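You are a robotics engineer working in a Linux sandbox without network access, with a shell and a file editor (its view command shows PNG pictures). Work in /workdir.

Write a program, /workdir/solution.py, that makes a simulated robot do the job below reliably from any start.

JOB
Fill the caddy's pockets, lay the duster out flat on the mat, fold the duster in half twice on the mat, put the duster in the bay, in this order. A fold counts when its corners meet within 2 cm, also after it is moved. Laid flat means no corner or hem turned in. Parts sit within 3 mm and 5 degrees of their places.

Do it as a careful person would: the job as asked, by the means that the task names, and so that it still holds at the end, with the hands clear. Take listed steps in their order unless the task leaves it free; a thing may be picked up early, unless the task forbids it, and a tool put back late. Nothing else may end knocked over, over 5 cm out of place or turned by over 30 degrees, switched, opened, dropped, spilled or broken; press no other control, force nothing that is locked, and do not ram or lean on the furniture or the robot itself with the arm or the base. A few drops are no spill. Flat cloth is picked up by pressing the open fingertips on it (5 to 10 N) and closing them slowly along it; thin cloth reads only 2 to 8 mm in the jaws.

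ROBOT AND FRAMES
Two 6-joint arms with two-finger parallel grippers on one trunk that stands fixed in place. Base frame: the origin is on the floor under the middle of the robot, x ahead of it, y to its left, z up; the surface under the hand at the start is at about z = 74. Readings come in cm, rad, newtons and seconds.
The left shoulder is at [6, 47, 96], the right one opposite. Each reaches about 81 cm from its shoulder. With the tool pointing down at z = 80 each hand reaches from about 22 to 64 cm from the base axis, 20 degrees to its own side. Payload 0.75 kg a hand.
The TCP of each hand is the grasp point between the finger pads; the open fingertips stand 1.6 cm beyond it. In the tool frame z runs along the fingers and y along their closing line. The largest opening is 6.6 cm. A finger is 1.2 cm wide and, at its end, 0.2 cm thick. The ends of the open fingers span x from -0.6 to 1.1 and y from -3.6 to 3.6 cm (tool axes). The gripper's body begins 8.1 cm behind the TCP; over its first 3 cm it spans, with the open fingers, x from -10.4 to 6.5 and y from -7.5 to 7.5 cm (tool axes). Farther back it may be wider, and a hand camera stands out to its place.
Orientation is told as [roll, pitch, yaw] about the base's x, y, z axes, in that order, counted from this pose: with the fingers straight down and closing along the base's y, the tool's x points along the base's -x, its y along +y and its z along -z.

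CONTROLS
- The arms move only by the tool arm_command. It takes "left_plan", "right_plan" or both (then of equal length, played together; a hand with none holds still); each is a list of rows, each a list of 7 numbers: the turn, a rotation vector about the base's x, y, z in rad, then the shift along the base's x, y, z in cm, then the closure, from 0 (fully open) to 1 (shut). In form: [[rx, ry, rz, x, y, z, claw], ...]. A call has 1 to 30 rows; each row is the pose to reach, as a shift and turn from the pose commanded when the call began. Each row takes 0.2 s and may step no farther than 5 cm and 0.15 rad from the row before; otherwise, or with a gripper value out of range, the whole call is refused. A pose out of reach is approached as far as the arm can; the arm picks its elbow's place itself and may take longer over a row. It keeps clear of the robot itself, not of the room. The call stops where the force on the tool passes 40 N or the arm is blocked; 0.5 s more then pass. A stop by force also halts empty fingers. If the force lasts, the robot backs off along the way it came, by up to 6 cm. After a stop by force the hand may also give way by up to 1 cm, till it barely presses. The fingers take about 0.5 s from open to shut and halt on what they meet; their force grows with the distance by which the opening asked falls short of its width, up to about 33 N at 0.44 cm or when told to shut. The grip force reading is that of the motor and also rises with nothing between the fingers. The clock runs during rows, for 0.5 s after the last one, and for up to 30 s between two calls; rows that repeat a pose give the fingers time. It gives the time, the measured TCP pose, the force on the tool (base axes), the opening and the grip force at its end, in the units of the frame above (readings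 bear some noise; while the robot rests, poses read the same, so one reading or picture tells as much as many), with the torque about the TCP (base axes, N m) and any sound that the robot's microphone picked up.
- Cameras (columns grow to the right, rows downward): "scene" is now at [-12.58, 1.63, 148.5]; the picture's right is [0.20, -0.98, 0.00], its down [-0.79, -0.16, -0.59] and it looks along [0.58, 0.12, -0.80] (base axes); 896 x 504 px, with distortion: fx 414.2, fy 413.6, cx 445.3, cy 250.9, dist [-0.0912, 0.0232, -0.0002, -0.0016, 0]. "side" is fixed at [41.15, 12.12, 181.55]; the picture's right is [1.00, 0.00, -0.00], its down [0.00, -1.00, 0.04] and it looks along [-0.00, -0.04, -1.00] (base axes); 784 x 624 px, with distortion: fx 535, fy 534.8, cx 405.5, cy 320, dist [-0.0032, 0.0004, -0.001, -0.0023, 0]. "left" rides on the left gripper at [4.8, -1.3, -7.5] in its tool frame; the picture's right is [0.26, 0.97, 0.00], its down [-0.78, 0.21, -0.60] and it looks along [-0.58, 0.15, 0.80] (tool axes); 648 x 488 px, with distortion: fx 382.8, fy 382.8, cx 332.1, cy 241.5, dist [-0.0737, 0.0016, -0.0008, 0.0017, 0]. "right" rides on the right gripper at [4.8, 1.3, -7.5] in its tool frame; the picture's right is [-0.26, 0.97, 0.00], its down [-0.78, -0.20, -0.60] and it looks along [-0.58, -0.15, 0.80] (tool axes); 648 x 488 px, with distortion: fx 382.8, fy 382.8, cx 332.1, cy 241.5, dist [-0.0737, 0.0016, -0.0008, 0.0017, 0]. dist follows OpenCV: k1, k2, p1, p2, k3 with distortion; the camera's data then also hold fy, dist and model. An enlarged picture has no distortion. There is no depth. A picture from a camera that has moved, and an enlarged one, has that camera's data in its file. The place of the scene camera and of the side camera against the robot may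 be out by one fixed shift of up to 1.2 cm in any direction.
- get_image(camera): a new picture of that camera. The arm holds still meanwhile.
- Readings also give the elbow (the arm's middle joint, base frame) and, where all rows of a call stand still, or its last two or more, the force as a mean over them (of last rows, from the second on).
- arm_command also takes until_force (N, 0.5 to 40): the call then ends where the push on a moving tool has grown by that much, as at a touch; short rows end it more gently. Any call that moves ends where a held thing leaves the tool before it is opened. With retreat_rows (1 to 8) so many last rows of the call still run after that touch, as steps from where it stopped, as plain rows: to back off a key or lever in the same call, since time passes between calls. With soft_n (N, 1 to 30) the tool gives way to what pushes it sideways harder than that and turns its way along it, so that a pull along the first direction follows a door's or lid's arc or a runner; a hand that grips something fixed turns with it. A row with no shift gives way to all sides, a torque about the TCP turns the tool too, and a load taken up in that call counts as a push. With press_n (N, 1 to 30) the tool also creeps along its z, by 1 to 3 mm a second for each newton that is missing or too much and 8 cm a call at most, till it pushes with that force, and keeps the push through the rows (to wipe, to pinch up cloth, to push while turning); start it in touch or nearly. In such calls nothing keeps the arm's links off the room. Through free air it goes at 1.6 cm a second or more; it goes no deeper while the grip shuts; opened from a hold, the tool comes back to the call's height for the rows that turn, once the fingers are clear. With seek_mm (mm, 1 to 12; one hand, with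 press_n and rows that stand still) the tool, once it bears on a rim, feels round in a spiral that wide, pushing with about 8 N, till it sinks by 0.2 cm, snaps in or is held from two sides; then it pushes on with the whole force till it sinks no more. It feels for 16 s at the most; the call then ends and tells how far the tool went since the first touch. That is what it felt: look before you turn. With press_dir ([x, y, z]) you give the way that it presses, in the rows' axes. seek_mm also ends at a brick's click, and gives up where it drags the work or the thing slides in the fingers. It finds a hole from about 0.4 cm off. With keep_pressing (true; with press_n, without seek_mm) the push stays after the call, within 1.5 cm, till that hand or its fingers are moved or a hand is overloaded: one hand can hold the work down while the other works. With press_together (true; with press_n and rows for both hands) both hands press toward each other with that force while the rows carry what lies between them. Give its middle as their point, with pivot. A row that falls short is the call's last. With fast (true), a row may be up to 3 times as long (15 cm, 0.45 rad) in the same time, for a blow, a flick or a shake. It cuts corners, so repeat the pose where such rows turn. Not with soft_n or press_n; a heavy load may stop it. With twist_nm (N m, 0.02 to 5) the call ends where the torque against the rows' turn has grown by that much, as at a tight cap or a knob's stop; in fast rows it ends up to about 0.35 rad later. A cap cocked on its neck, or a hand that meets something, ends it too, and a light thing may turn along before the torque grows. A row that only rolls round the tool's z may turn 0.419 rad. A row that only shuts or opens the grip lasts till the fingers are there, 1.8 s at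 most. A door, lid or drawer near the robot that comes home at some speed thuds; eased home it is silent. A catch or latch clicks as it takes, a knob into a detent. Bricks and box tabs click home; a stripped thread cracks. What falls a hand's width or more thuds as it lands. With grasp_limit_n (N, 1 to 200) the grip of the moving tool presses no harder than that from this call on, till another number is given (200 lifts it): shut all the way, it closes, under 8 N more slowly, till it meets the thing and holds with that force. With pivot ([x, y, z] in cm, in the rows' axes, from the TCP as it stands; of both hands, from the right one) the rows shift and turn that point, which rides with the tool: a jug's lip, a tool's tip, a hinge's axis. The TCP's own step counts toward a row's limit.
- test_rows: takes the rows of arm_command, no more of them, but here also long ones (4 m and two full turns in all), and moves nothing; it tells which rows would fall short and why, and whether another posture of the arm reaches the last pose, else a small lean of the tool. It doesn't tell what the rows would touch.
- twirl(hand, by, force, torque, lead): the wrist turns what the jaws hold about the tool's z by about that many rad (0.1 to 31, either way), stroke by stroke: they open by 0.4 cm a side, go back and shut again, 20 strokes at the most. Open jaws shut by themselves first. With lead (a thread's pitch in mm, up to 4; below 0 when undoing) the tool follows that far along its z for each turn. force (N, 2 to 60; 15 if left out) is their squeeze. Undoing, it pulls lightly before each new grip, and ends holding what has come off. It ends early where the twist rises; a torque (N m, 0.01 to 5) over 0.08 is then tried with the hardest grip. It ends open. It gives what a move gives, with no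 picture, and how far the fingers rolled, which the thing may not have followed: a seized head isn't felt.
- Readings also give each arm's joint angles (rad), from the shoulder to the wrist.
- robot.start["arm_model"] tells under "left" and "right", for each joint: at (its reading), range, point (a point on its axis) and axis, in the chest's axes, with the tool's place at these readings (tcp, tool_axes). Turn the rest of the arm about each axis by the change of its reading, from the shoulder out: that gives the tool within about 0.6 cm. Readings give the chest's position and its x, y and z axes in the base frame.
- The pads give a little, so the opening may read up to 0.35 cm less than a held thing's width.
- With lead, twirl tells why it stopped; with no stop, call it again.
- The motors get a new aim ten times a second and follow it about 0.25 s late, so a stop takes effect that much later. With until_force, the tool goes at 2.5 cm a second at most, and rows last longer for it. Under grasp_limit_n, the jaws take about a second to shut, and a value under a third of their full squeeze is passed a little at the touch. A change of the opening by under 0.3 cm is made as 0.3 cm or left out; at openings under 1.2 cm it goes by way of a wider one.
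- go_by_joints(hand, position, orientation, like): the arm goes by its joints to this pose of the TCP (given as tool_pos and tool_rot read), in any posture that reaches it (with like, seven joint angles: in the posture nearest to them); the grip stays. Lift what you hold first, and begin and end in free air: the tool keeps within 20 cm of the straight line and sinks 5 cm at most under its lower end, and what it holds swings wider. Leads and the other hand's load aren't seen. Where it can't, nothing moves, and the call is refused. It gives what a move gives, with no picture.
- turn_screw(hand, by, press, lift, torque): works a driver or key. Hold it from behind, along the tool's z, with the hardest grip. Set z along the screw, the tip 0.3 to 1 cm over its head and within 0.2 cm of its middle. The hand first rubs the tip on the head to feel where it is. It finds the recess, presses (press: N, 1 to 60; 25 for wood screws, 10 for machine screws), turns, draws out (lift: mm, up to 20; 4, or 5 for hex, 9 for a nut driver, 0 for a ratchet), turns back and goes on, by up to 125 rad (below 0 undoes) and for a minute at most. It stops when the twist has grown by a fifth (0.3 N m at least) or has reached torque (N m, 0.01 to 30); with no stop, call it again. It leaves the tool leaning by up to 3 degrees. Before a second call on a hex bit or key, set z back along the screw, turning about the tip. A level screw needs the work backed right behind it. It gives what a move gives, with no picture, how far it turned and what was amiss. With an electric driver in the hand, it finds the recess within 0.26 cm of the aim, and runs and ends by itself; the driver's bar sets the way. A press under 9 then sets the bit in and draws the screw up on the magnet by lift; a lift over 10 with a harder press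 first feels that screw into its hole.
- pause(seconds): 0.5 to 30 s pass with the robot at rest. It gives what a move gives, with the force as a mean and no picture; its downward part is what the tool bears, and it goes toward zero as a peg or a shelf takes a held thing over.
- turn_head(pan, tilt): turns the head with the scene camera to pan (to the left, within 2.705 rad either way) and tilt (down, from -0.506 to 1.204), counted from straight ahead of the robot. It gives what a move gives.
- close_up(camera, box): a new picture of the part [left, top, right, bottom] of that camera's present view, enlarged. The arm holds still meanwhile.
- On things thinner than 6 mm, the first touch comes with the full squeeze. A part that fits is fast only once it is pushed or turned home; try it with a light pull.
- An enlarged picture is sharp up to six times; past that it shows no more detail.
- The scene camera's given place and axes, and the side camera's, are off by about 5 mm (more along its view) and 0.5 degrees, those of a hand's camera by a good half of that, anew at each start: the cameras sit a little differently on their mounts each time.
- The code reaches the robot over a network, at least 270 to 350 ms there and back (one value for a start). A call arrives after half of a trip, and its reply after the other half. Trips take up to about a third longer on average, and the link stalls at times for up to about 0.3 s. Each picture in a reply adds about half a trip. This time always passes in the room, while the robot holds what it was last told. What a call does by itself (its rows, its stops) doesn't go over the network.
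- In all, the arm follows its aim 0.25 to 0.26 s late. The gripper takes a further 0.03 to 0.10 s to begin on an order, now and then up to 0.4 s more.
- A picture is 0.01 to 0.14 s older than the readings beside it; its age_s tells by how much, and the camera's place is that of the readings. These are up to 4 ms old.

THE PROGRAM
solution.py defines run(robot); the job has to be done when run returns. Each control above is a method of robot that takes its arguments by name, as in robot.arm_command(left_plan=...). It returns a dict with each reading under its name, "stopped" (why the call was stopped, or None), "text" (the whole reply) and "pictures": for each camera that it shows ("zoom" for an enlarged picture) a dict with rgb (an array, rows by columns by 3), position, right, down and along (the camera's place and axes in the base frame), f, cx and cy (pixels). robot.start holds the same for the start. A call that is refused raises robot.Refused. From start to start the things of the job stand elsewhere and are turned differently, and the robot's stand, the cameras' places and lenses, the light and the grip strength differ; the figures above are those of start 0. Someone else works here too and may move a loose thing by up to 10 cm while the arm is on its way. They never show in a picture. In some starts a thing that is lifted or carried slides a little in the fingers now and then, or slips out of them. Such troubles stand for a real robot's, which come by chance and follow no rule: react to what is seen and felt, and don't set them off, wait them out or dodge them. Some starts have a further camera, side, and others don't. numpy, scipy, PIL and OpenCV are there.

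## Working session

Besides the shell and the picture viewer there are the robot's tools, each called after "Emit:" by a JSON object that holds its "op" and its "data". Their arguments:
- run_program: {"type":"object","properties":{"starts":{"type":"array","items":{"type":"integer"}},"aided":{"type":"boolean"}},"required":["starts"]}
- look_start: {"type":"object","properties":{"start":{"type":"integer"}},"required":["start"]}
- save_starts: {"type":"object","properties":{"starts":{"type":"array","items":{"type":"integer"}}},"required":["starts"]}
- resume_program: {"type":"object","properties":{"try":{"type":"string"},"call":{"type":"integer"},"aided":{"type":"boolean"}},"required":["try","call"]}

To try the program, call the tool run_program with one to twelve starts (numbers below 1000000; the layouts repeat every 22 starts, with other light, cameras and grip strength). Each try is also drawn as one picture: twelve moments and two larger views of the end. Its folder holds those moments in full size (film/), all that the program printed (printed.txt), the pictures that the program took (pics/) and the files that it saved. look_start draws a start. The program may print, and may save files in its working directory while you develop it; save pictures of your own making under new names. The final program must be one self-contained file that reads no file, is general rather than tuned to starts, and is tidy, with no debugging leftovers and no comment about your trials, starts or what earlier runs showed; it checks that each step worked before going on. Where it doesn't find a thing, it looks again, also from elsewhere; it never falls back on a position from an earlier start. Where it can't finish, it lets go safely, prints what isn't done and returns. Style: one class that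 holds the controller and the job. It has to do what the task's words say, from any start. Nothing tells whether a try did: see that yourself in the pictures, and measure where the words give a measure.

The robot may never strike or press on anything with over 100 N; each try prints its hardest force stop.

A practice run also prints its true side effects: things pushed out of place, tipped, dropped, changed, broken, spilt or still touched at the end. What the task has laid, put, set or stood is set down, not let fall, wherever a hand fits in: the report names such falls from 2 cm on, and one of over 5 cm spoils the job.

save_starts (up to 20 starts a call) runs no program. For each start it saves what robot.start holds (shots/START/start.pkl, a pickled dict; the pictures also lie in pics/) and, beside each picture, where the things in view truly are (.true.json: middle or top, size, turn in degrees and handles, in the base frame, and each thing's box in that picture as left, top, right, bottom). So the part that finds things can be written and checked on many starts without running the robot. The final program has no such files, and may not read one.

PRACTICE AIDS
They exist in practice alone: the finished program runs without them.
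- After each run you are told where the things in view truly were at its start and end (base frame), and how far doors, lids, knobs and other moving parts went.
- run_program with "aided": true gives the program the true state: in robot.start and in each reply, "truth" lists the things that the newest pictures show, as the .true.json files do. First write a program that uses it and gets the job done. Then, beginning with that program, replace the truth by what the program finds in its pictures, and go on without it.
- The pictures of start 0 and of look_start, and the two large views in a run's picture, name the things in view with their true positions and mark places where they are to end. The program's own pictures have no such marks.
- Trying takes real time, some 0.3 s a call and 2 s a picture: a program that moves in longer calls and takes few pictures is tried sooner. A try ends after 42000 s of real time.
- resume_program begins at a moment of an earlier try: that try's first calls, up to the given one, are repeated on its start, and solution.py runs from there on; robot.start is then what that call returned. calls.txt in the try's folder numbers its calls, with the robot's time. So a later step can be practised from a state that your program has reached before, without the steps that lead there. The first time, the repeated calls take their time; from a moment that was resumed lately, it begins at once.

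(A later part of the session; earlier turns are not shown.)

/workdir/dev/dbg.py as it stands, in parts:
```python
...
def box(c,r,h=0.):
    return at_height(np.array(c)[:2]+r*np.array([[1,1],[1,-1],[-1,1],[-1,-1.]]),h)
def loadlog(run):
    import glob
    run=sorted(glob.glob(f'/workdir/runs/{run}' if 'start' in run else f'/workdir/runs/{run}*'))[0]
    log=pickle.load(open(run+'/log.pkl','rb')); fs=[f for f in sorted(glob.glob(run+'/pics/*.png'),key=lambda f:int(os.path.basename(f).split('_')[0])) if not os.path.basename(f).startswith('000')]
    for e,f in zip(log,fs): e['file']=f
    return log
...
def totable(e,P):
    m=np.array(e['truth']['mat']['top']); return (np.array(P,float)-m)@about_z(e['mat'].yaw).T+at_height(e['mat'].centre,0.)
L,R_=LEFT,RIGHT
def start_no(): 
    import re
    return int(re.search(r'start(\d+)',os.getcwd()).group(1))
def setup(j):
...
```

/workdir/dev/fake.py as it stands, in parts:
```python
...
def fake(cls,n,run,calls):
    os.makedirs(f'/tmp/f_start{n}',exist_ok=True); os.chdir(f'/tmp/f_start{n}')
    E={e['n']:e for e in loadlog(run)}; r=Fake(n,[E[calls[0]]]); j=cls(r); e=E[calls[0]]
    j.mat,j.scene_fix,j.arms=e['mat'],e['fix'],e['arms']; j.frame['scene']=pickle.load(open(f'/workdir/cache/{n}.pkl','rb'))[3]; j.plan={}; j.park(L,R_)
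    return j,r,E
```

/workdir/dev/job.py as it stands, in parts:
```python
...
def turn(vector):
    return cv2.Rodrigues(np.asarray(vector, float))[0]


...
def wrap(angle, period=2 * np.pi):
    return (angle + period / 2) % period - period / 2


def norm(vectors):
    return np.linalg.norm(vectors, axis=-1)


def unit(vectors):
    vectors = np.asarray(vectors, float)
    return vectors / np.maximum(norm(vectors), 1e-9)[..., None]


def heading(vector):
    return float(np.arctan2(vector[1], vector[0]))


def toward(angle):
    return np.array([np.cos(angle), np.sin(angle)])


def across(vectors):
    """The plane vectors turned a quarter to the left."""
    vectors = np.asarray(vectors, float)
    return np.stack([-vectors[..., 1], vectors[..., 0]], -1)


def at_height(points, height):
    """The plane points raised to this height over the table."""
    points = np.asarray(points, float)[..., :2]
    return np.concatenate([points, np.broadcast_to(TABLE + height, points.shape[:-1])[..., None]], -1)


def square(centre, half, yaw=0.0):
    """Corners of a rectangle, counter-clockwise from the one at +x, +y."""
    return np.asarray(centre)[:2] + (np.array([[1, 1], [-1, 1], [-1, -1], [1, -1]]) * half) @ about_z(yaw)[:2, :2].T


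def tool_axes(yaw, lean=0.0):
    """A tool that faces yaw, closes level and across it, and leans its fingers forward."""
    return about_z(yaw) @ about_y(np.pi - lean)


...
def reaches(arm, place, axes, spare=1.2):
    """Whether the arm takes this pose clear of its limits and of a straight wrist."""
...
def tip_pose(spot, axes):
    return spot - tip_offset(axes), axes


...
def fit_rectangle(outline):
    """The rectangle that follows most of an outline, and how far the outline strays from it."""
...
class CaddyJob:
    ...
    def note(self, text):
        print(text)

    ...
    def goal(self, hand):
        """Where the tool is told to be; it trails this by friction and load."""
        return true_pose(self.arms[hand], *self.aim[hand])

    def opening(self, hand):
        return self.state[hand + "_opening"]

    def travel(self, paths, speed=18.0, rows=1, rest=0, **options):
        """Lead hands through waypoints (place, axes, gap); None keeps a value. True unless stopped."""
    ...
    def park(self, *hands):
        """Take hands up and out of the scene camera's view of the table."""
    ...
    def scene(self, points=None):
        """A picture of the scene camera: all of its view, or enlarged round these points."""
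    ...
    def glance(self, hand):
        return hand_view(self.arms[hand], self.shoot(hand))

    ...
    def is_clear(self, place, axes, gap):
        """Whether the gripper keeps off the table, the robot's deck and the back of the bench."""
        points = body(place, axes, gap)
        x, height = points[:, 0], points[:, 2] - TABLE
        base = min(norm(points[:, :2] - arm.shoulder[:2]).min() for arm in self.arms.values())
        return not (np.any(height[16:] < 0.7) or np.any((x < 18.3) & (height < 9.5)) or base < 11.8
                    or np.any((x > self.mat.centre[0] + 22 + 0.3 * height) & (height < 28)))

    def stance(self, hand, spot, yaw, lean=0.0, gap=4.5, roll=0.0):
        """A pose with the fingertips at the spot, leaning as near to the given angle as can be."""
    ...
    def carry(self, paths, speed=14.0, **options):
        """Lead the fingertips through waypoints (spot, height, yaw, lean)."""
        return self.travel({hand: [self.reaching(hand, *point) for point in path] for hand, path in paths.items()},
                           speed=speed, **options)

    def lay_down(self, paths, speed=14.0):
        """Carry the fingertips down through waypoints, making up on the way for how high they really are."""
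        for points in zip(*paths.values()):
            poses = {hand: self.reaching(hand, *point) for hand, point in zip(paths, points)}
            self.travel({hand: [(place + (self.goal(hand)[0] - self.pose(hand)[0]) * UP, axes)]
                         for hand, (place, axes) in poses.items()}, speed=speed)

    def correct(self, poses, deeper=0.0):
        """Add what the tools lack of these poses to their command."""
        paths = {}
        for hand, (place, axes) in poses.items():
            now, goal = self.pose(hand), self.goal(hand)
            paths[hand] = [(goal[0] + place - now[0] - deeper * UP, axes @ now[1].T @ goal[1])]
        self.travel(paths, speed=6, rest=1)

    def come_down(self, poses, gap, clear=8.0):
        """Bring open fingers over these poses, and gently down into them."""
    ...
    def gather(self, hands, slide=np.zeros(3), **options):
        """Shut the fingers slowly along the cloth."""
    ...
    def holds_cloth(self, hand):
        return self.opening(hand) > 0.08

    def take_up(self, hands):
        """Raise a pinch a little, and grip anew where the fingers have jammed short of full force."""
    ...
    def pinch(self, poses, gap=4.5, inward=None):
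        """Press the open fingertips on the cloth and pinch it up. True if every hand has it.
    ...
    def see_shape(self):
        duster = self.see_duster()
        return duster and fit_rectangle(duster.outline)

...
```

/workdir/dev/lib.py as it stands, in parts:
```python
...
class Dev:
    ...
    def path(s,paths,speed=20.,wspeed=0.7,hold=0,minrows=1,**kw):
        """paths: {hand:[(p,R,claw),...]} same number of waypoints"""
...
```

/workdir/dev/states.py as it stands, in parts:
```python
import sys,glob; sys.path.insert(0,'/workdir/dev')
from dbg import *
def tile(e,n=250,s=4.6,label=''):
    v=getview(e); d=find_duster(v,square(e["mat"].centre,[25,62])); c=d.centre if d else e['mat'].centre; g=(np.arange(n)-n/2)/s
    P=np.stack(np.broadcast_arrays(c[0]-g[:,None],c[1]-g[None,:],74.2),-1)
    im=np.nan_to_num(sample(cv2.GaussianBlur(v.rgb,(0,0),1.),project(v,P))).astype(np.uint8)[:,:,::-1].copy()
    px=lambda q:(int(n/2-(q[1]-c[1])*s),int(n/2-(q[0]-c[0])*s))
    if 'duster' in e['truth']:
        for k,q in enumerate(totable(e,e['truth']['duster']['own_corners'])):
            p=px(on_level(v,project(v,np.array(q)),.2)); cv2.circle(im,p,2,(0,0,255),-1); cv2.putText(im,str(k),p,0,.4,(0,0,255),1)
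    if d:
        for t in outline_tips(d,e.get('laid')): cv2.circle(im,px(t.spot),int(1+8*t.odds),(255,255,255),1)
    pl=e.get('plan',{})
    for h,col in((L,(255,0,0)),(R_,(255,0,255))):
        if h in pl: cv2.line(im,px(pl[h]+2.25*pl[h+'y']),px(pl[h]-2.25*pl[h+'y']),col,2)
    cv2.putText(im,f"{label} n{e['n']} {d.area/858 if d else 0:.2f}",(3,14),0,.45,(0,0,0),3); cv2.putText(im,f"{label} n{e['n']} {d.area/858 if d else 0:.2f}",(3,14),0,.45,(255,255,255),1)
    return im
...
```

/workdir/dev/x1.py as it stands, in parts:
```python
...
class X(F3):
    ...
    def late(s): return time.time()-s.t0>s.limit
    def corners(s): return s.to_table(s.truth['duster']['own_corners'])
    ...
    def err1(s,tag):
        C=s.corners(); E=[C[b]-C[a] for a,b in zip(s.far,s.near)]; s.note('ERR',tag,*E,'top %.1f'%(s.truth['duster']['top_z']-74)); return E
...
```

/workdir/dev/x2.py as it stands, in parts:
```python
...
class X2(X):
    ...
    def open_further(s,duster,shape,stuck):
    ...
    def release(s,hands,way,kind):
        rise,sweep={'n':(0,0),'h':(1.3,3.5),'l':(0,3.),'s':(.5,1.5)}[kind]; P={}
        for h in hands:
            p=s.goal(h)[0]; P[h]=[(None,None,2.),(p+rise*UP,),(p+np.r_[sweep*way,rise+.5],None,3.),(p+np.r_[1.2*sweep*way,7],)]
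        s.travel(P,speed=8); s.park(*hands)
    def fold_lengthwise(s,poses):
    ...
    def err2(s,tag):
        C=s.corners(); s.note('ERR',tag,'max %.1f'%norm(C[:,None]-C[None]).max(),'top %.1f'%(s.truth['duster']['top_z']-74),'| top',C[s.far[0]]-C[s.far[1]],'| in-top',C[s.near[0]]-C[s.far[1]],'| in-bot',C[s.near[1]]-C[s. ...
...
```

View /workdir/v/s.png

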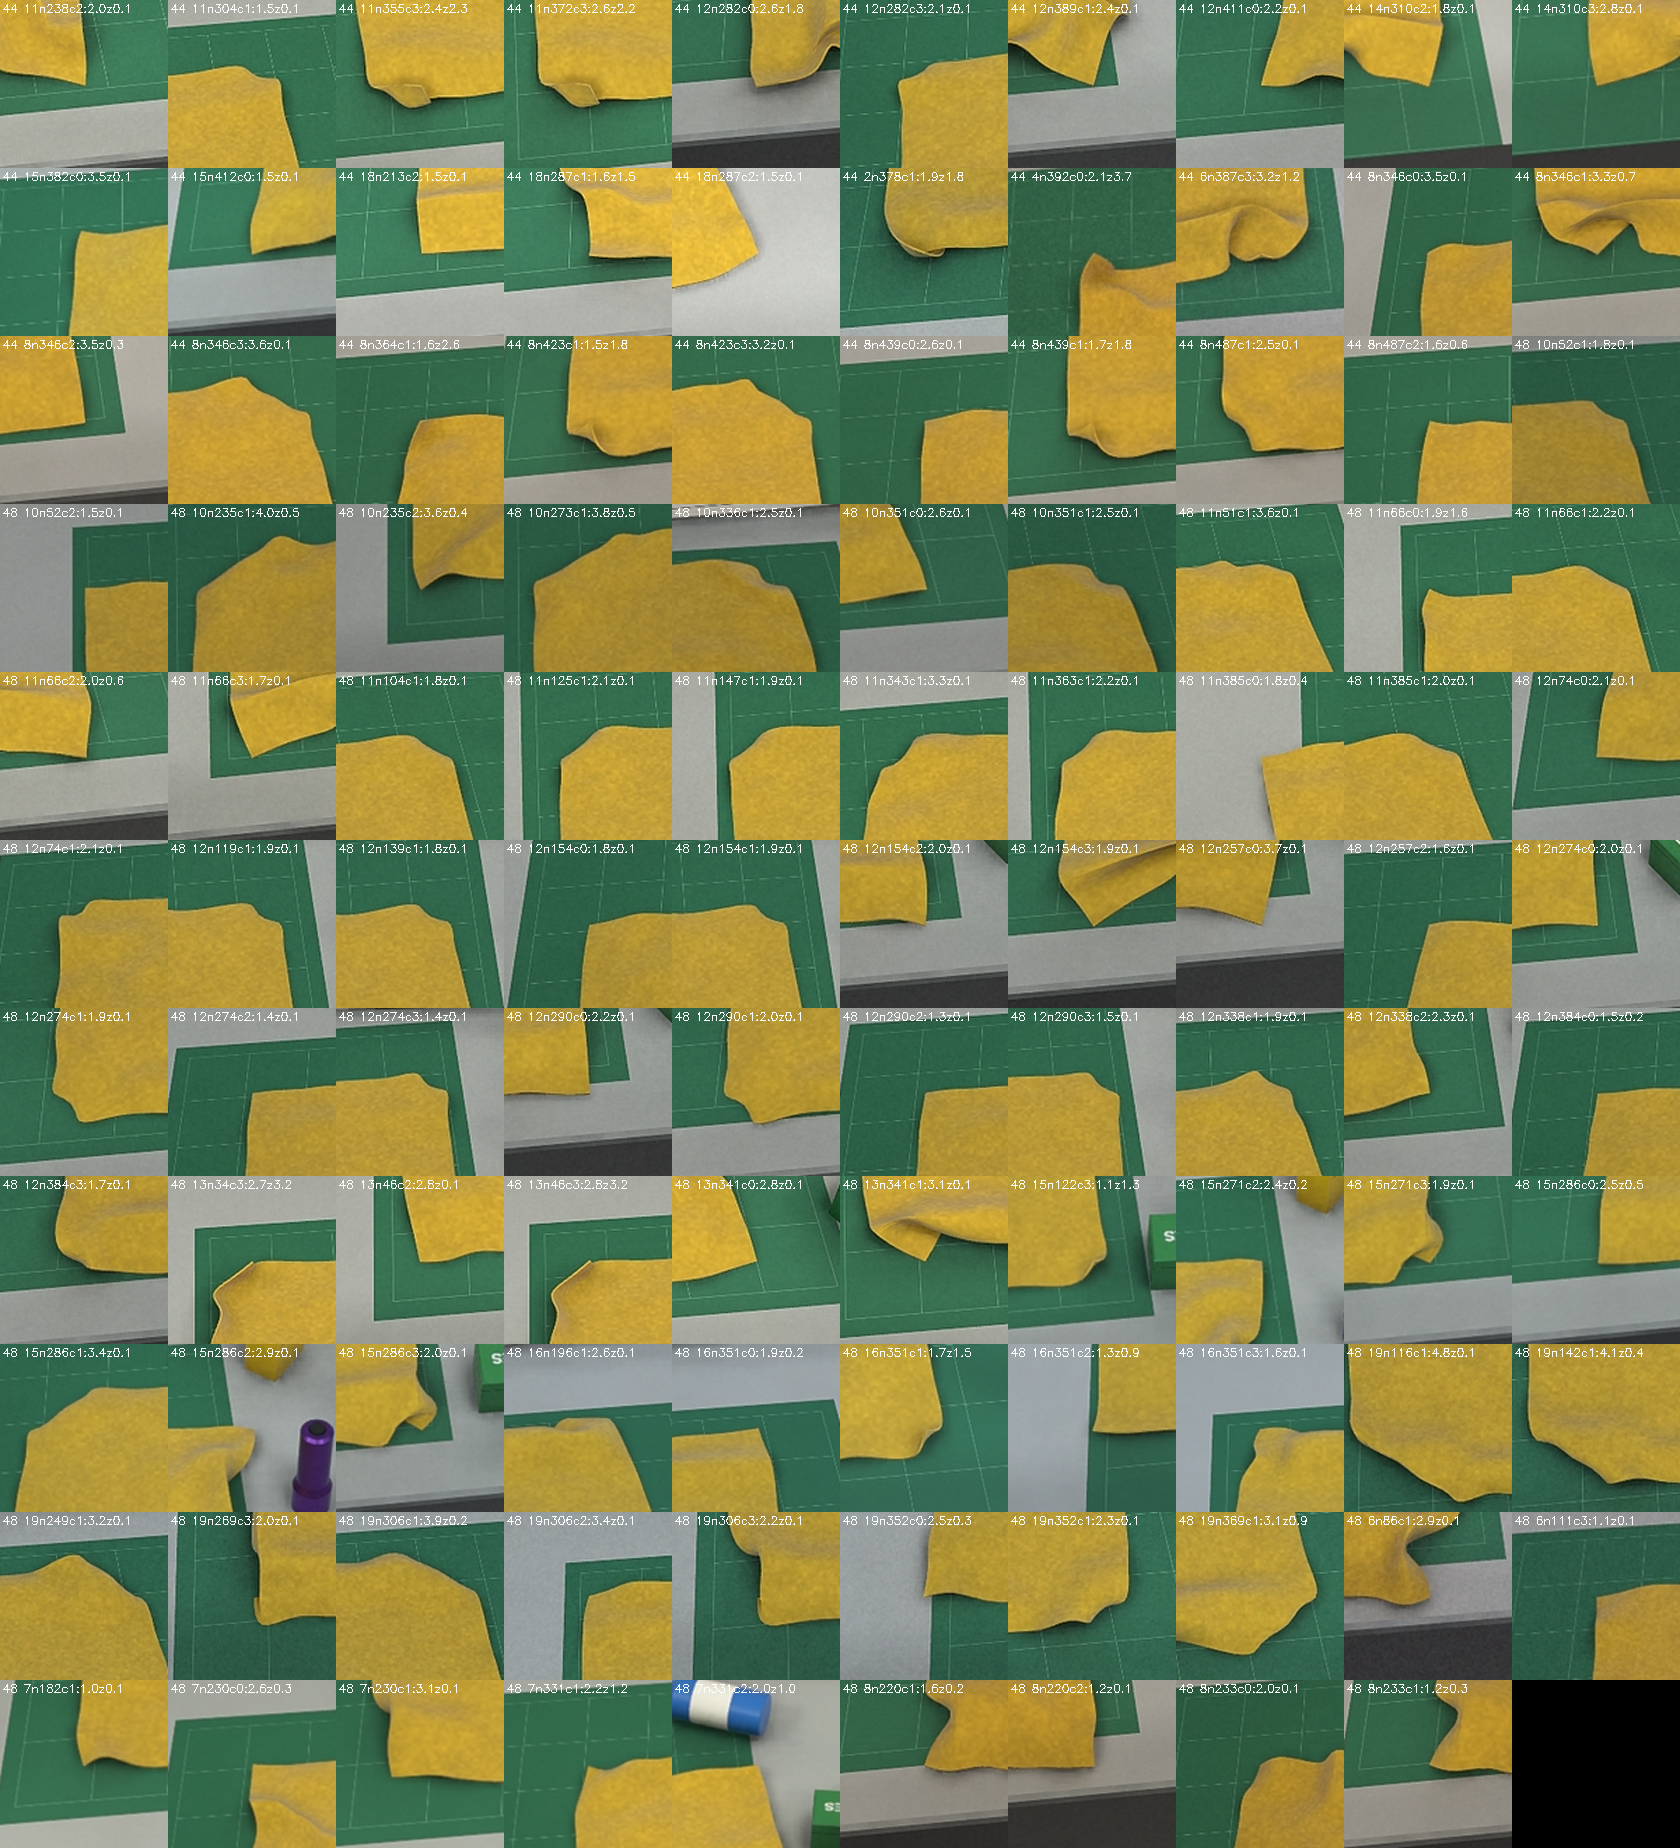

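```bash
cd /workdir && cat > dev/t32.py <<'EOF'
import sys,glob; sys.path.insert(0,'/workdir/dev')
from states import *
ims=[]
for k in (11,12,19,10):
    for e in loadlog(f'048_start{k}'):
        t=e['truth']['duster']; C=totable(e,t['own_corners'])
        if e['cam']=='scene' and t['top_z']>100:
            print(k,e['n'],'sides',np.array([norm(C[i]-C[(i+1)%4]) for i in range(4)]),'z',C[:,2]-74,'x',C[:,0])
            im=cv2.resize(cv2.imread(e['file']),(420,315)); cv2.putText(im,f"{k} {e['n']}",(2,14),0,.5,(255,255,255),1); ims.append(im)
ims=ims[:12]; ims+=[np.zeros_like(ims[0])]*(-len(ims)%4)
cv2.imwrite('/workdir/v/s.png',np.vstack([np.hstack(ims[i:i+4]) for i in range(0,len(ims),4)]))
EOF
python3 dev/t32.py
```

```text
11 90 sides [27.25 22.01 26.56 22.84] z [ 4.6  8.2 30.2 27.3] x [52.45 50.17 49.87 50.16]
11 112 sides [19.13 27.31 21.05 25.65] z [28.   9.   8.6 29.4] x [49.97 52.07 51.6  49.38]
11 136 sides [20.32 27.62 23.22 24.76] z [29.5  9.4  5.8 28.7] x [52.66 52.63 55.06 51.26]
11 185 sides [22.17 27.19 22.24 23.31] z [27.8  5.9  6.4 28.5] x [49.37 49.74 52.06 49.56]
11 207 sides [28.63 21.64 25.41 22.22] z [ 6.8  6.4 28.  28.2] x [51.12 50.06 49.97 47.36]
11 351 sides [19.35 24.94 23.43 27.79] z [28.1  9.   6.5 29.9] x [50.14 50.87 50.27 49.07]
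11 371 sides [26.45 21.62 25.44 23.59] z [ 5.2  8.4 29.9 28.5] x [51.14 49.65 49.37 49.17]
12 82 sides [22.11 25.35 20.83 28.62] z [28.5  6.6  7.8 28.1] x [49.58 50.   55.26 50.67]
12 106 sides [27.9  25.71 23.83 22.23] z [ 8.5  3.7 29.1 29.5] x [55.75 53.73 50.45 51.39]
12 127 sides [27.68 20.86 29.03 23.95] z [ 4.8  7.2 28.  28.6] x [51.29 49.47 50.97 49.68]
12 184 sides [20.75 27.12 20.93 25.32] z [28.2  7.6  8.6 29.1] x [51.79 52.5  52.88 52.55]
12 205 sides [19.1  29.31 17.66 28.52] z [ 8.6 27.7 27.3  9.7] x [35.28 35.08 34.47 35.56]
19 130 sides [21.93 25.95 23.02 24.04] z [30.   8.1  6.6 29.4] x [33.58 33.59 33.55 32.52]
19 162 sides [24.22 13.21 28.32 21.06] z [ 8.4 13.4 26.4 28.8] x [48.19 47.95 45.75 48.64]
19 235 sides [23.73 23.07 19.83 26.52] z [29.8  6.7  8.4 28.1] x [49.83 48.58 49.05 47.77]
19 259 sides [21.1  23.83 21.7  21.73] z [27.8  6.8  6.8 28.2] x [49.51 50.99 51.95 51.59]
19 296 sides [20.97 23.33 20.92 23.84] z [28.4  7.5  6.4 27.3] x [50.22 51.2  50.97 50.67]
19 340 sides [27.36 26.24 24.01 22.1 ] z [ 8.6  4.3 30.4 29.9] x [32.12 33.29 33.82 33.67]
10 100 sides [28.1  26.82 24.69 23.88] z [ 6.   5.2 32.  29.3] x [54.16 50.17 49.77 51.16]
10 223 sides [25.57 26.36 24.51 24.77] z [ 6.1  3.  29.1 30.4] x [55.96 51.07 50.97 53.86]
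10 263 sides [26.07 21.14 24.89 21.82] z [ 6.1  7.5 28.5 27.7] x [52.36 51.17 49.47 51.36]
10 286 sides [24.89 23.34 24.51 21.76] z [ 6.2  4.4 27.4 27.7] x [50.56 51.57 48.87 51.16]
```

View /workdir/v/s.png

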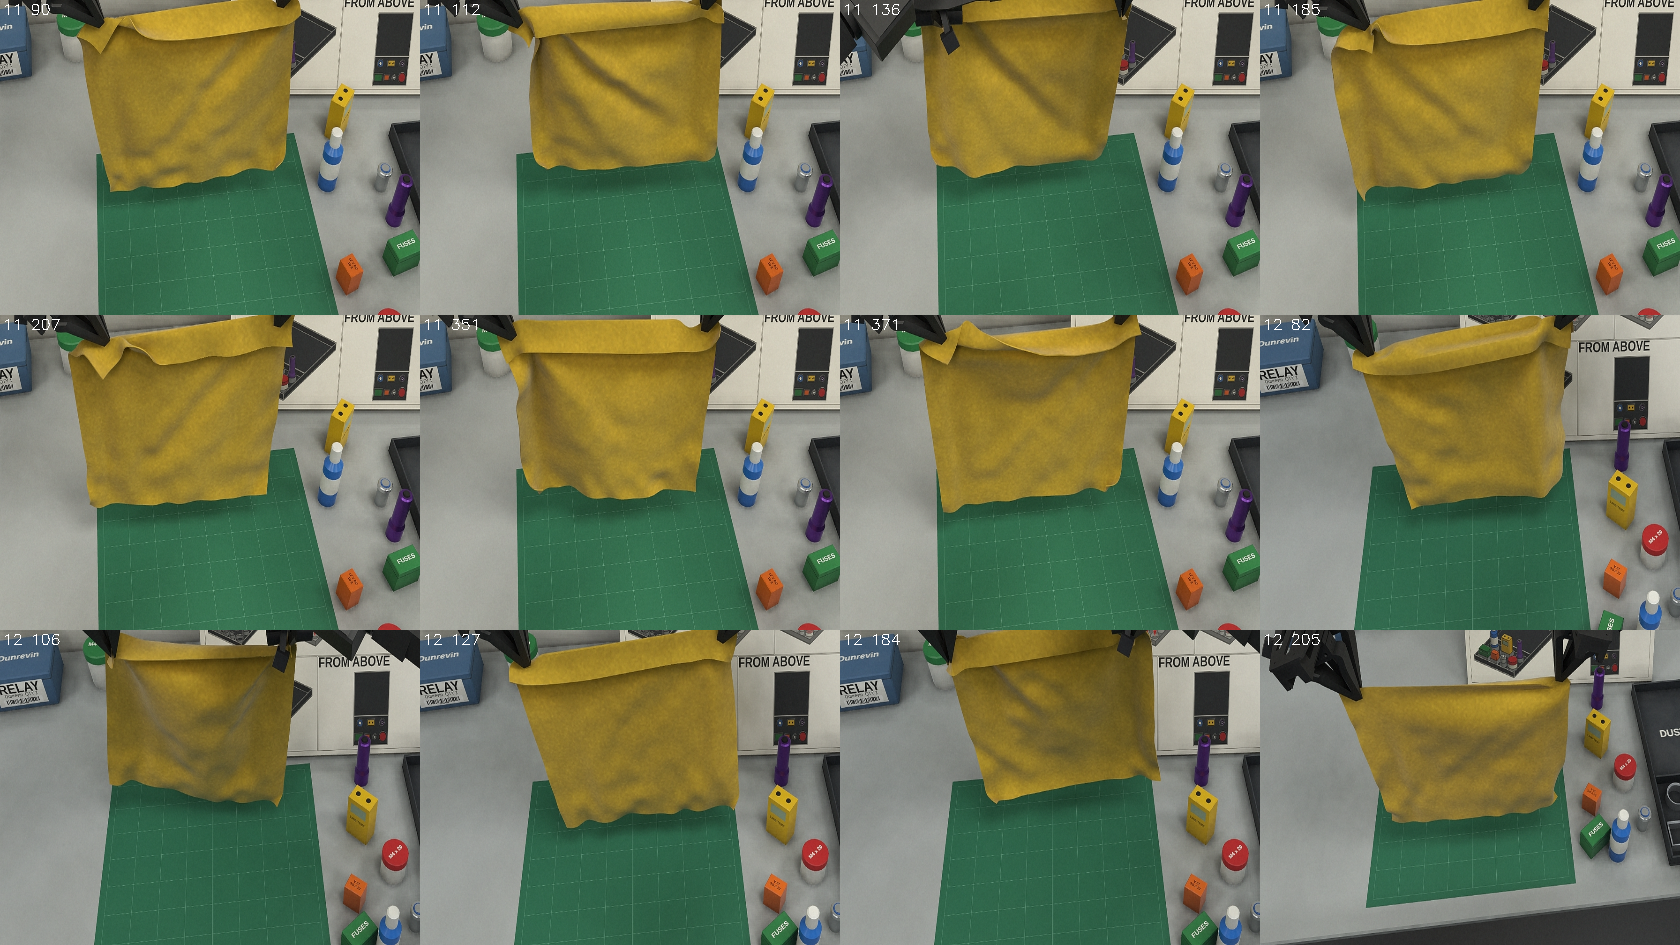

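```bash
cd /workdir; grep -h -B1 "ERR hang2" runs/048*/log.txt | grep -v "^--" | cut -c1-110 | paste - - | sed 's/\[[0-9|ptr]*\]//g' | cut -c1-150
cat > dev/x3.py <<'EOF'
from x2 import *
def fit_quad(outline):
    "four straight sides through the middles of the outline's sides"
    r=fit_rectangle(outline); box=square(r.centre,r.size/2,r.yaw); lines=[]
    for a,b in zip(box,np.roll(box,-1,0)):
        u=unit(b-a); t=(outline-a)@u/norm(b-a); d=(outline-a)@across(u); m=(abs(t-.5)<.34)&(abs(d)<4)
        if m.sum()<8: lines.append((a,u)); continue
        k=least_squares(lambda k:k[0]+k[1]*t[m]-d[m],[0.,0.],loss='soft_l1',f_scale=.15).x
        p,q=a+k[0]*across(u),b+(k[0]+k[1])*across(u); lines.append((p,unit(q-p)))
    K=np.array([c+u*np.linalg.solve(np.stack([u,-v],1),e-c)[0] for (c,u),(e,v) in zip(lines[-1:]+lines[:-1],lines)])
    off=np.array([(outline-c)@across(u) for c,u in lines]).min(0); D=cdist(K,outline)
    S=np.roll(K,-1,0)-K
    return Bag(centre=K.mean(0),yaw=r.yaw,size=r.size,corners=K,blunt=D.min(1),sides=norm(S),stray=float(abs(off).max()),
               bow=float(abs(off[D.min(0)>6]).max()) if (D.min(0)>6).any() else 9.,skew=float(abs(np.sum(unit(S)*unit(np.roll(S,1,0)),1)).max()))
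class X3(X2):
    limit=4000; flipped=0; ironed=0
    def see_duster(s):
        d=super().see_duster(); q=fit_quad(d.outline); s.note('  quad',q.sides,q.blunt,'stray %.2f bow %.2f skew %.2f'%(q.stray,q.bow,q.skew)); return d
    def flat_pinches(s,q):
        if not(abs(q.sides-CLOTH).max()<1.1 and q.blunt.max()<1.15 and q.stray<1.15 and q.skew<.15 and abs(q.yaw)<.35): return None
        a,b,c,d=q.corners; ends={L:(a+b)/2,R_:(c+d)/2}; line=heading(ends[L]-ends[R_])
        poses={h:s.stance(h,at_height(ends[h]-2.2*SIDE[h]*toward(line),.3),line-np.pi*(h==L),.3) for h in SIDE}
        return poses if all(poses.values()) else None
    def ear(s,q):
        if s.laid is None or q.sides.min()<22 or q.skew>.3: return None
        away=cdist(q.corners,np.linspace(*s.laid,20)).min(1)>15; k=int((q.blunt*away).argmax())
        return k if away[k] and 1.15<q.blunt[k]<4.2 and q.bow<1.6 else None
    def iron(s,q,k):
        K=q.corners; inward=unit(unit(K[k-1]-K[k])+unit(K[(k+1)%4]-K[k])); b=q.blunt[k]; C=s.corners(); c=C[norm(C[:,:2]-K[k]).argmin()]
        kind=s.irons[s.handled['iron']%len(s.irons)]; s.handled['iron']+=1; roll,low={'a':(.45,.6),'b':(.65,.5),'c':(.3,.7)}[kind]
        s.note('IRON',kind,'b %.1f'%b,'true s %.1f side %.1f z %.1f'%((c[:2]-K[k])@inward,(c[:2]-K[k])@across(inward),c[2]-74))
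        path=[(2*b+1.8,low),(b+.5,low+.1),(b-.5*b,.6*b),(.3*b,0.),(.3*b-.8,0.),(.3*b-.8,4.)]
        for lean in (0,.2,.4,.6):
            for h,side in product(SIDE,(1,-1)):
                yaw=heading(side*across(inward)); axes=turn(np.r_[roll*across(inward),0])@tool_axes(yaw,lean)
                if axes[:2,2]@inward>0: raise ValueError
                y=axes[:,1]*np.sign(axes[:2,1]@inward)
                P=[tip_pose(at_height(K[k]+t*inward,z)-2.5*y,axes) for t,z in path]
                if abs(wrap(yaw-heading(K[k]-s.arms[h].shoulder[:2])))<1.9 and all(reaches(s.arms[h],*p) for p in P) and s.is_clear(*P[0],5.) and s.is_clear(P[3][0]+.3*UP,axes,5.):
                    s.come_down({h:P[0]},5.); s.glance(h); lack=s.goal(h)[0]-P[0][0]
                    for i,p in enumerate(P[1:]):
                        s.travel({h:[(p[0]+lack-(.4 if i in(2,3) else 0)*UP,)]},speed=4); s.note('   ',h,s.pose(h)[0]-p[0])
                        if i<3: s.glance(h)
                    s.park(h); return True
        s.note('no iron pose')
    def step(s,duster,q):
        k=s.ear(q); C=s.corners()
        if k is not None:
            z=C[norm(C[:,:2]-q.corners[k]).argmin(),2]-74
            if (z>.55 or s.flipped) and s.ironed<2:
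                s.ironed+=1; s.iron(q,k); return
        s.flip=k is not None and not s.ironed; s.ironed=0; s.flipped=s.flip
        if s.flip: s.note('FLIP')
        s.open_further(duster,None,s.stuck)
    def spread(s,way,on_mat):
        if s.flip: way=-way
        super().spread(way,on_mat)
    def hang_and_lay(s,hand,yaw,tilt,land):
        end=np.array([s.tip(hand)[0]+1,s.mat.centre[1]-(9 if hand==R_ else 5)]); tilt*=hand==R_ or .5; dx=.3*(land=='x')
        pts=((21,12.5,.3),(8,9,.7),(1.5,3.5,1),(0,1.2,1))
        s.carry({hand:[(s.tip(hand),11.,yaw),(end+[-24*dx,24],16.5,0.)]},speed=10,rest=3); s.scene(box(s.tip(hand),14,6.)); s.err2('hang2')
        s.lay_down({hand:[(end+[-b*dx,b],h,0.,0.,tilt*k) for b,h,k in pts[:2]]},10); s.scene(box(s.tip(hand),14,4.))
        s.lay_down({hand:[(end+[-b*dx,b],h,0.,0.,tilt*k) for b,h,k in pts[2:]]},10); s.note('  down',s.tip(hand),s.pose(hand)[1][:,2])
        s.release([hand],np.array([0,-1.]),'h'); s.laid=[end+[side*CLOTH/4,0] for side in(1,-1)]
    def fold_across(s,shape):
        walk,lift,tilt,land=s.f2[s.handled['f2']%len(s.f2)]; s.handled['f2']+=1; s.note('FOLD2',walk,lift,tilt,land)
        hand=L if shape.centre[1]>3 else R_; out=toward(shape.yaw); edge=shape.centre-shape.size[0]/2*out
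        crease=s.stance(hand,at_height(edge+.9*out,.3),shape.yaw,gap=6.5)
        if not(crease and s.pinch({hand:crease},6.5,shape.centre)): s.park(hand); return
        s.travel({hand:[(crease[0]+4*UP,),(crease[0]+.6*UP,)]},speed=7)
        for i,t in enumerate(walk):
            pose=s.stance(hand,at_height(edge+t*out,.55),shape.yaw)
            s.travel({hand:[(None,None,5.),(s.goal(hand)[0]+.5*UP,),(pose[0]+.6*UP,pose[1])]},speed=7,rest=1); s.correct({hand:pose}); s.glance(hand)
            s.gather([hand]); s.note('  step',t,'o',s.opening(hand),s.tip(hand))
            if i<len(walk)-1 and lift: s.travel({hand:[(pose[0]+lift*UP,),(pose[0]+.3*UP,)]},speed=7)
        s.take_up([hand]); s.glance(hand)
        if not s.holds_cloth(hand): s.park(hand); return
        s.hang_and_lay(hand,shape.yaw,tilt,land)
    def redo(s,shape,k):
        t,tilt,land=s.redos[k%len(s.redos)]; s.note('REDO',t,tilt,land)
        hand=L if shape.centre[1]>9 else R_; inward=across(toward(shape.yaw))
        pose=s.stance(hand,at_height(shape.centre-(shape.size[1]/2-1.45)*inward+t*toward(shape.yaw),.25),shape.yaw,roll=.11)
        if not pose: return s.note('no pose')
        s.come_down({hand:pose},4.5); s.correct({hand:pose},.5); s.gather([hand],np.r_[2.25*inward,0]); s.take_up([hand])
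        s.hang_and_lay(hand,shape.yaw,tilt,land)
    def spread_of(s): C=s.corners(); return norm(C[:,None]-C[None]).max()
    def cycle(s):
        while not s.late():
            duster=s.see_duster(); q=fit_quad(duster.outline); poses=s.flat_pinches(q)
            if not poses:
                s.largest,s.stuck=(duster.area,0) if duster.area>s.largest+20 else (s.largest,s.stuck+1)
                s.step(duster,q); continue
            s.largest=s.stuck=s.flipped=s.ironed=0
            s.fold_lengthwise(poses); shape=s.see_shape(); E=s.err1('fold1')
            if max(map(norm,E))>2.8: continue
            s.fold_across(shape); shape=s.see_shape(); s.err2('fold2')
            for k in range(2):
                if s.spread_of()<7 and shape.size.max()<19 and not s.late():
                    s.redo(shape,k); shape=s.see_shape(); s.err2('redo')
        s.see_duster()
A,B,C_=((4.5,8,11.5),0,0,'x'),((5.5,11),3,0,'x'),((4.5,8,11.5),2.5,0,'y')
T=lambda v:(v[0],v[1],.7,v[3])
V={7:[A,B],9:[T(A),B],10:[T(B),C_],11:[T(C_),A],13:[A,T(B)],14:[T(B),A],16:[C_,T(A)],19:[B,T(C_)],6:[B,C_],8:[C_,A],12:[A,C_],15:[B,A]}
def main(j):
    n=start_no(); j.lands='KJ'; j.f1=['vh']; j.f2=V[n]; j.plan={}; j.largest=j.stuck=0; j.irons=['abc','bca','cab'][n%3]
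    j.redos=[[(4.,.7,'x'),(4.,0,'x')],[(4.,0,'y'),(2.,.7,'y')]][n%2]
    setup(j); j.cycle()
EOF
cat > /tmp/t.py <<'EOF'
import sys; sys.path.insert(0,'/workdir/dev')
from fake import *
from x3 import *
j,r,E=fake(X3,11,'048_start11',[104]); j.lands,j.f1,j.f2,j.irons,j.redos='K',['vh'],[T(A)],'abc',[(4.,.7,'x')]; j.stuck=0
for n in (104,125,177,363):
    r.pics=[E[n]]; j.laid=E[n]['laid']; d=j.see_duster(); q=fit_quad(d.outline); j.note('ear',j.ear(q))
    for k in range(4): q.blunt[k]=1.7; j.iron(q,k)
    if n==104: j.step(d,fit_quad(d.outline))
r.pics=[E[220]]
d=j.see_duster(); j.fold_lengthwise(j.flat_pinches(fit_quad(d.outline))); r.pics=[E[237]]; sh=j.see_shape(); j.err1('f1'); j.fold_across(sh); r.pics=[E[264]]; j.redo(j.see_shape(),0)
print(''.join(l for l in open('log.txt') if '    ' not in l[:30]))
EOF
python3 /tmp/t.py | cut -c1-150
```

```text
   up r [40.03 -8.78 75.6 ] o=0.37 g=26.0	 ERR hang2 max 3.7 top 20.0 | top [-2.5  2.6  0.6] | in-top [-1.9  2.1 -1.2] | in-bot [-1.
   up r [40.66 -7.68 76.11] o=0.29 g=32.8	 ERR hang2 max 3.2 top 19.1 | top [0.28 2.   0.2 ] | in-top [-1.    0.49 -1.8 ] | in-bot [
   up r [40.84 -9.25 75.75] o=0.31 g=28.0	 ERR hang2 max 4.7 top 21.1 | top [0.77 4.61 0.8 ] | in-top [ 0.38  3.7  -0.3 ] | in-bot [
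   up r [41.23  0.97 75.88] o=0.53 g=33.0	 ERR hang2 max 2.9 top 20.2 | top [-0.   2.   0.9] | in-top [-0.3  1.1  0. ] | in-bot [ 0.
   up r [40.13 -0.25 75.73] o=1.05 g=32.3	 ERR hang2 max 19.4 top 18.9 | top [2.6 2.9 2. ] | in-top [ 5.9  1.1 -4.1] | in-bot [ -5.7
   up l [38.64  7.6  76.11] o=0.36 g=21.9	 ERR hang2 max 6.5 top 19.1 | top [-2.95  4.37 -1.8 ] | in-top [-4.05  4.26 -2.8 ] | in-bo
   up r [40.25 -3.52 75.42] o=0.32 g=32.8	 ERR hang2 max 12.6 top 20.5 | top [-7.1  10.27 -2.  ] | in-top [-5.44  7.4  -3.  ] | in-b
   up r [41.1  -2.89 75.9 ] o=0.29 g=33.2	 ERR hang2 max 5.7 top 20.1 | top [-4.26  3.32 -1.7 ] | in-top [-1.25  2.58 -2.1 ] | in-bo
   up l [40.77  6.56 75.64] o=0.37 g=29.5	 ERR hang2 max 2.7 top 19.9 | top [1.4 1.7 0.4] | in-top [-0.91  2.5  -0.5 ] | in-bot [0.4
   up l [39.92  6.62 75.85] o=0.31 g=30.1	 ERR hang2 max 2.6 top 18.4 | top [0.7 1.6 0.6] | in-top [-1.2  1.  -1. ] | in-bot [-0.8  
   up l [41.08  6.65 75.56] o=0.19 g=33.1	 ERR hang2 max 19.2 top 17.6 | top [-1.91  0.68 -0.2 ] | in-top [-1.04  2.99 -2.7 ] | in-b
   up r [40.54 -3.7  75.35] o=0.29 g=31.9	 ERR hang2 max 7.2 top 23.0 | top [3.02 6.19 0.6 ] | in-top [ 0.61  3.1  -0.7 ] | in-bot [
   up r [39.64 -3.56 75.64] o=0.29 g=31.9	 ERR hang2 max 8.9 top 21.0 | top [2.03 8.69 0.5 ] | in-top [ 0.93  8.5  -0.6 ] | in-bot [
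[2|p1|t4|r0] LOOK 1.01 at [-3.12  2.65] [29.41 29.54] 0 [0.26 0.75 0.23 2.24] 1.30 true 0.99 top 1.1 [27.4, 27.7, 28.6, 29.5, 41.5, 38.4]
[2|p1|t4|r0]   quad [29.   29.64 29.81 29.57] [0.38 0.56 0.53 1.82] stray 1.23 bow 0.74 skew 0.03
[2|p1|t4|r0] ear 3
[2|p1|t4|r0] IRON a b 1.7 true s 0.2 side 0.2 z 0.4
[5|p1|t12|r0]   at l e=[-0.  0. -0.] lean=21 F=0.2
[15|p5|t23|r0] IRON b b 1.7 true s 0.2 side -0.8 z 0.4
[18|p5|t31|r0]   at r e=[-0. -0. -0.] lean=0 F=-0.6
[28|p9|t43|r0] IRON c b 1.7 true s 0.4 side 0.1 z 0.6
[31|p9|t51|r0]   at r e=[-0. -0.  0.] lean=0 F=-0.6
[41|p13|t64|r0] IRON a b 1.7 true s 2.8 side -0.0 z 0.1
[44|p13|t71|r0]   at r e=[-0. -0. -0.] lean=0 F=-0.6
[54|p17|t82|r1] FLIP
[54|p17|t82|r1] pair (np.float64(0.88), np.float64(-1.0))
[54|p17|t82|r1]   hem 0.4 0.4
[57|p17|t90|r1]   at l e=[-0. -0.  0.] lean=16 F=0.2 r e=[-0. -0.  0.] lean=-1 F=-0.6
[59|p17|t95|r1]   up l [51.83  5.74 77.1 ] o=0.4 g=30 r [31.94  5.57 77.1 ] o=0.4 g=30
[61|p19|t95|r1] SPREAD 1.0 True K
[73|p19|t113|r1]   width 43.5
[84|p23|t129|r1] LOOK 0.99 at [-2.98  1.24] [29.09 29.52] 0 [2.29 0.69 0.5  0.02] 1.41 true 1.0 top 1.0 [27.1, 27.4, 28.4, 29.0, 41.0, 38.0]
[84|p23|t129|r1]   quad [29.   29.54 29.15 29.57] [1.89 0.74 0.33 0.15] stray 1.30 bow 0.23 skew 0.02
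[84|p23|t129|r1] ear 0
[84|p23|t129|r1] IRON b b 1.7 true s 3.0 side -0.0 z 0.1
[84|p23|t129|r1] no iron pose
[84|p23|t129|r1] IRON c b 1.7 true s 0.4 side -0.7 z 0.7
[87|p23|t136|r1]   at l e=[-0. -0. -0.] lean=0 F=0.2
[97|p27|t148|r1] IRON a b 1.7 true s 0.1 side -0.5 z 0.2
[100|p27|t156|r1]   at r e=[ 0. -0. -0.] lean=0 F=-0.6
[110|p31|t169|r2] IRON b b 1.7 true s 0.4 side 0.1 z 0.6
[113|p31|t176|r2]   at r e=[ 0.  0. -0.] lean=0 F=-0.6
[124|p36|t187|r2] LOOK 0.93 at [-2.9   2.83] [28.16 29.26] -3 [0.16 2.82 0.35 0.23] 3.42 true 0.93 top 2.1 [28.3, 22.1, 29.3, 28.9, 40.7, 35.7]
[124|p36|t187|r2]   quad [24.25 29.89 30.84 29.42] [0.09 0.07 2.22 0.22] stray 1.66 bow 1.11 skew 0.23
[124|p36|t187|r2] ear None
[124|p36|t187|r2] IRON c b 1.7 true s 0.3 side 0.0 z 0.7
[127|p36|t195|r2]   at l e=[0. 0. 0.] lean=22 F=0.2
[137|p40|t206|r2] IRON a b 1.7 true s 2.3 side 0.8 z 0.3
[140|p40|t214|r2]   at r e=[ 0. -0. -0.] lean=0 F=-0.6
[150|p44|t226|r2] IRON b b 1.7 true s 1.8 side -0.9 z 0.7
[153|p44|t234|r2]   at r e=[ 0. -0. -0.] lean=0 F=-0.6
[163|p48|t247|r2] IRON c b 1.7 true s -0.1 side 0.1 z 0.1
[166|p48|t254|r2]   at r e=[ 0.  0. -0.] lean=0 F=-0.6
[177|p53|t265|r2] LOOK 1.00 at [-3.76  2.48] [29.28 29.45] -1 [3.06 0.14 0.78 0.62] 1.60 true 0.98 top 1.1 [27.5, 26.7, 28.5, 29.3, 41.5, 37.7]
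[177|p53|t265|r2]   quad [29.32 30.14 29.31 28.75] [2.02 0.3  0.8  0.61] stray 1.41 bow 0.34 skew 0.04
[177|p53|t265|r2] ear 0
[177|p53|t265|r2] IRON a b 1.7 true s 3.0 side 0.4 z 0.1
[180|p53|t273|r2]   at l e=[-0.  0. -0.] lean=21 F=0.2
[190|p57|t285|r2] IRON b b 1.7 true s 0.2 side -0.1 z 0.3
[193|p57|t292|r2]   at r e=[ 0. -0. -0.] lean=0 F=-0.6
[203|p61|t304|r3] IRON c b 1.7 true s 0.6 side 0.2 z 1.1
[206|p61|t313|r3]   at r e=[ 0. -0. -0.] lean=0 F=-0.6
[216|p65|t326|r3] IRON a b 1.7 true s 0.1 side 0.6 z 0.1
[219|p65|t332|r3]   at r e=[ 0.  0. -0.] lean=0 F=-0.6
[230|p70|t344|r3] LOOK 0.97 at [-3.57  3.45] [28.72 29.17] 1 [0.11 1.08 0.84 0.67] 0.76 true 0.95 top 1.6 [29.2, 27.8, 28.6, 28.1, 40.5, 39.9]
[230|p70|t344|r3]   quad [28.49 28.78 29.1  29.41] [0.3  0.46 1.14 0.29] stray 0.90 bow 0.42 skew 0.07
[230|p70|t344|r3] FOLD1 v h
[230|p70|t344|r3]   aim [ 0.46 -1.87] [-0.39  2.34]
[233|p70|t351|r3]   at l e=[ 0. -0.  0.] lean=16 F=0.2 r e=[-0.  0.  0.] lean=16 F=-0.6
[235|p70|t356|r3]   up l [42.04  4.9  77.1 ] o=0.4 g=30 r [ 41.68 -19.79  77.1 ] o=0.4 g=30
[237|p71|t359|r3] ERR hang1 [-28.09  -1.23   0.7 ] [-27.8   -0.63   0.6 ] top 1.6
[244|p73|t367|r3] ERR held1 [-28.09  -1.23   0.7 ] [-27.8   -0.63   0.6 ] top 1.6
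[247|p74|t374|r3] LOOK 0.48 at [-4.74  3.29] [13.95 29.72] -2 [0.5  0.53 0.13 0.65] 0.45 true 0.51 top 2.1 [29.2, 1.9, 27.4, 3.4, 29.8, 27.0]
[247|p74|t374|r3]   quad [13.59 29.56 14.3  29.93] [0.33 0.37 0.1  0.85] stray 0.54 bow 0.28 skew 0.03
[247|p74|t374|r3] ERR f1 [-2.38 -2.32 -0.6 ] [-1.8  -0.51  0.  ] top 2.1
[247|p74|t374|r3] FOLD2 (4.5, 8, 11.5) 0 0.7 x
[250|p74|t381|r3]   at r e=[0. 0. 0.] lean=-1 F=-0.6
[252|p74|t386|r3]   up r [34.67 -7.4  77.1 ] o=0.4 g=30
[257|p75|t394|r3]   step 4.5 o 0.4 [38.27 -7.53 74.55]
[261|p76|t400|r3]   step 8 o 0.4 [41.76 -7.65 74.55]
[265|p77|t406|r3]   step 11.5 o 0.4 [45.26 -7.78 74.55]
[266|p77|t408|r3]   up r [45.26 -7.78 77.35] o=0.4 g=30
[269|p79|t412|r3] ERR hang2 max 29.8 top 2.1 | top [ 0.36 29.2   0.6 ] | in-top [-2.02 26.88  0.  ] | in-bot [-1.8  -0.51  0.  ]
[274|p80|t419|r3]   down [ 46.27 -19.9   75.2 ] [ 0.    0.64 -0.76]
[277|p81|t425|r4] LOOK 0.27 at [-5.71 -7.04] [13.87 16.44] 0 [1.1  1.51 0.69 1.09] 1.24 true 0.27 top 3.8 [1.5, 2.8, 1.0, 2.6, 1.7, 3.6]
[277|p81|t425|r4]   quad [12.59 15.59 15.41 17.61] [1.31 0.28 1.02 0.37] stray 0.94 bow 0.43 skew 0.27
[277|p81|t425|r4] REDO 4.0 0.7 x
[280|p81|t432|r4]   at r e=[-0.  0.  0.] lean=-1 F=-0.6
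[283|p81|t437|r4]   up r [ 43.78 -22.45  76.55] o=0.4 g=30
[285|p82|t442|r4] ERR hang2 max 3.6 top 3.8 | top [0.09 1.3  0.8 ] | in-top [-1.13  3.39 -0.2 ] | in-bot [-0.32  2.8   0.  ]
[290|p83|t450|r4]   down [ 44.79 -19.9   75.2 ] [ 0.    0.64 -0.76]
```

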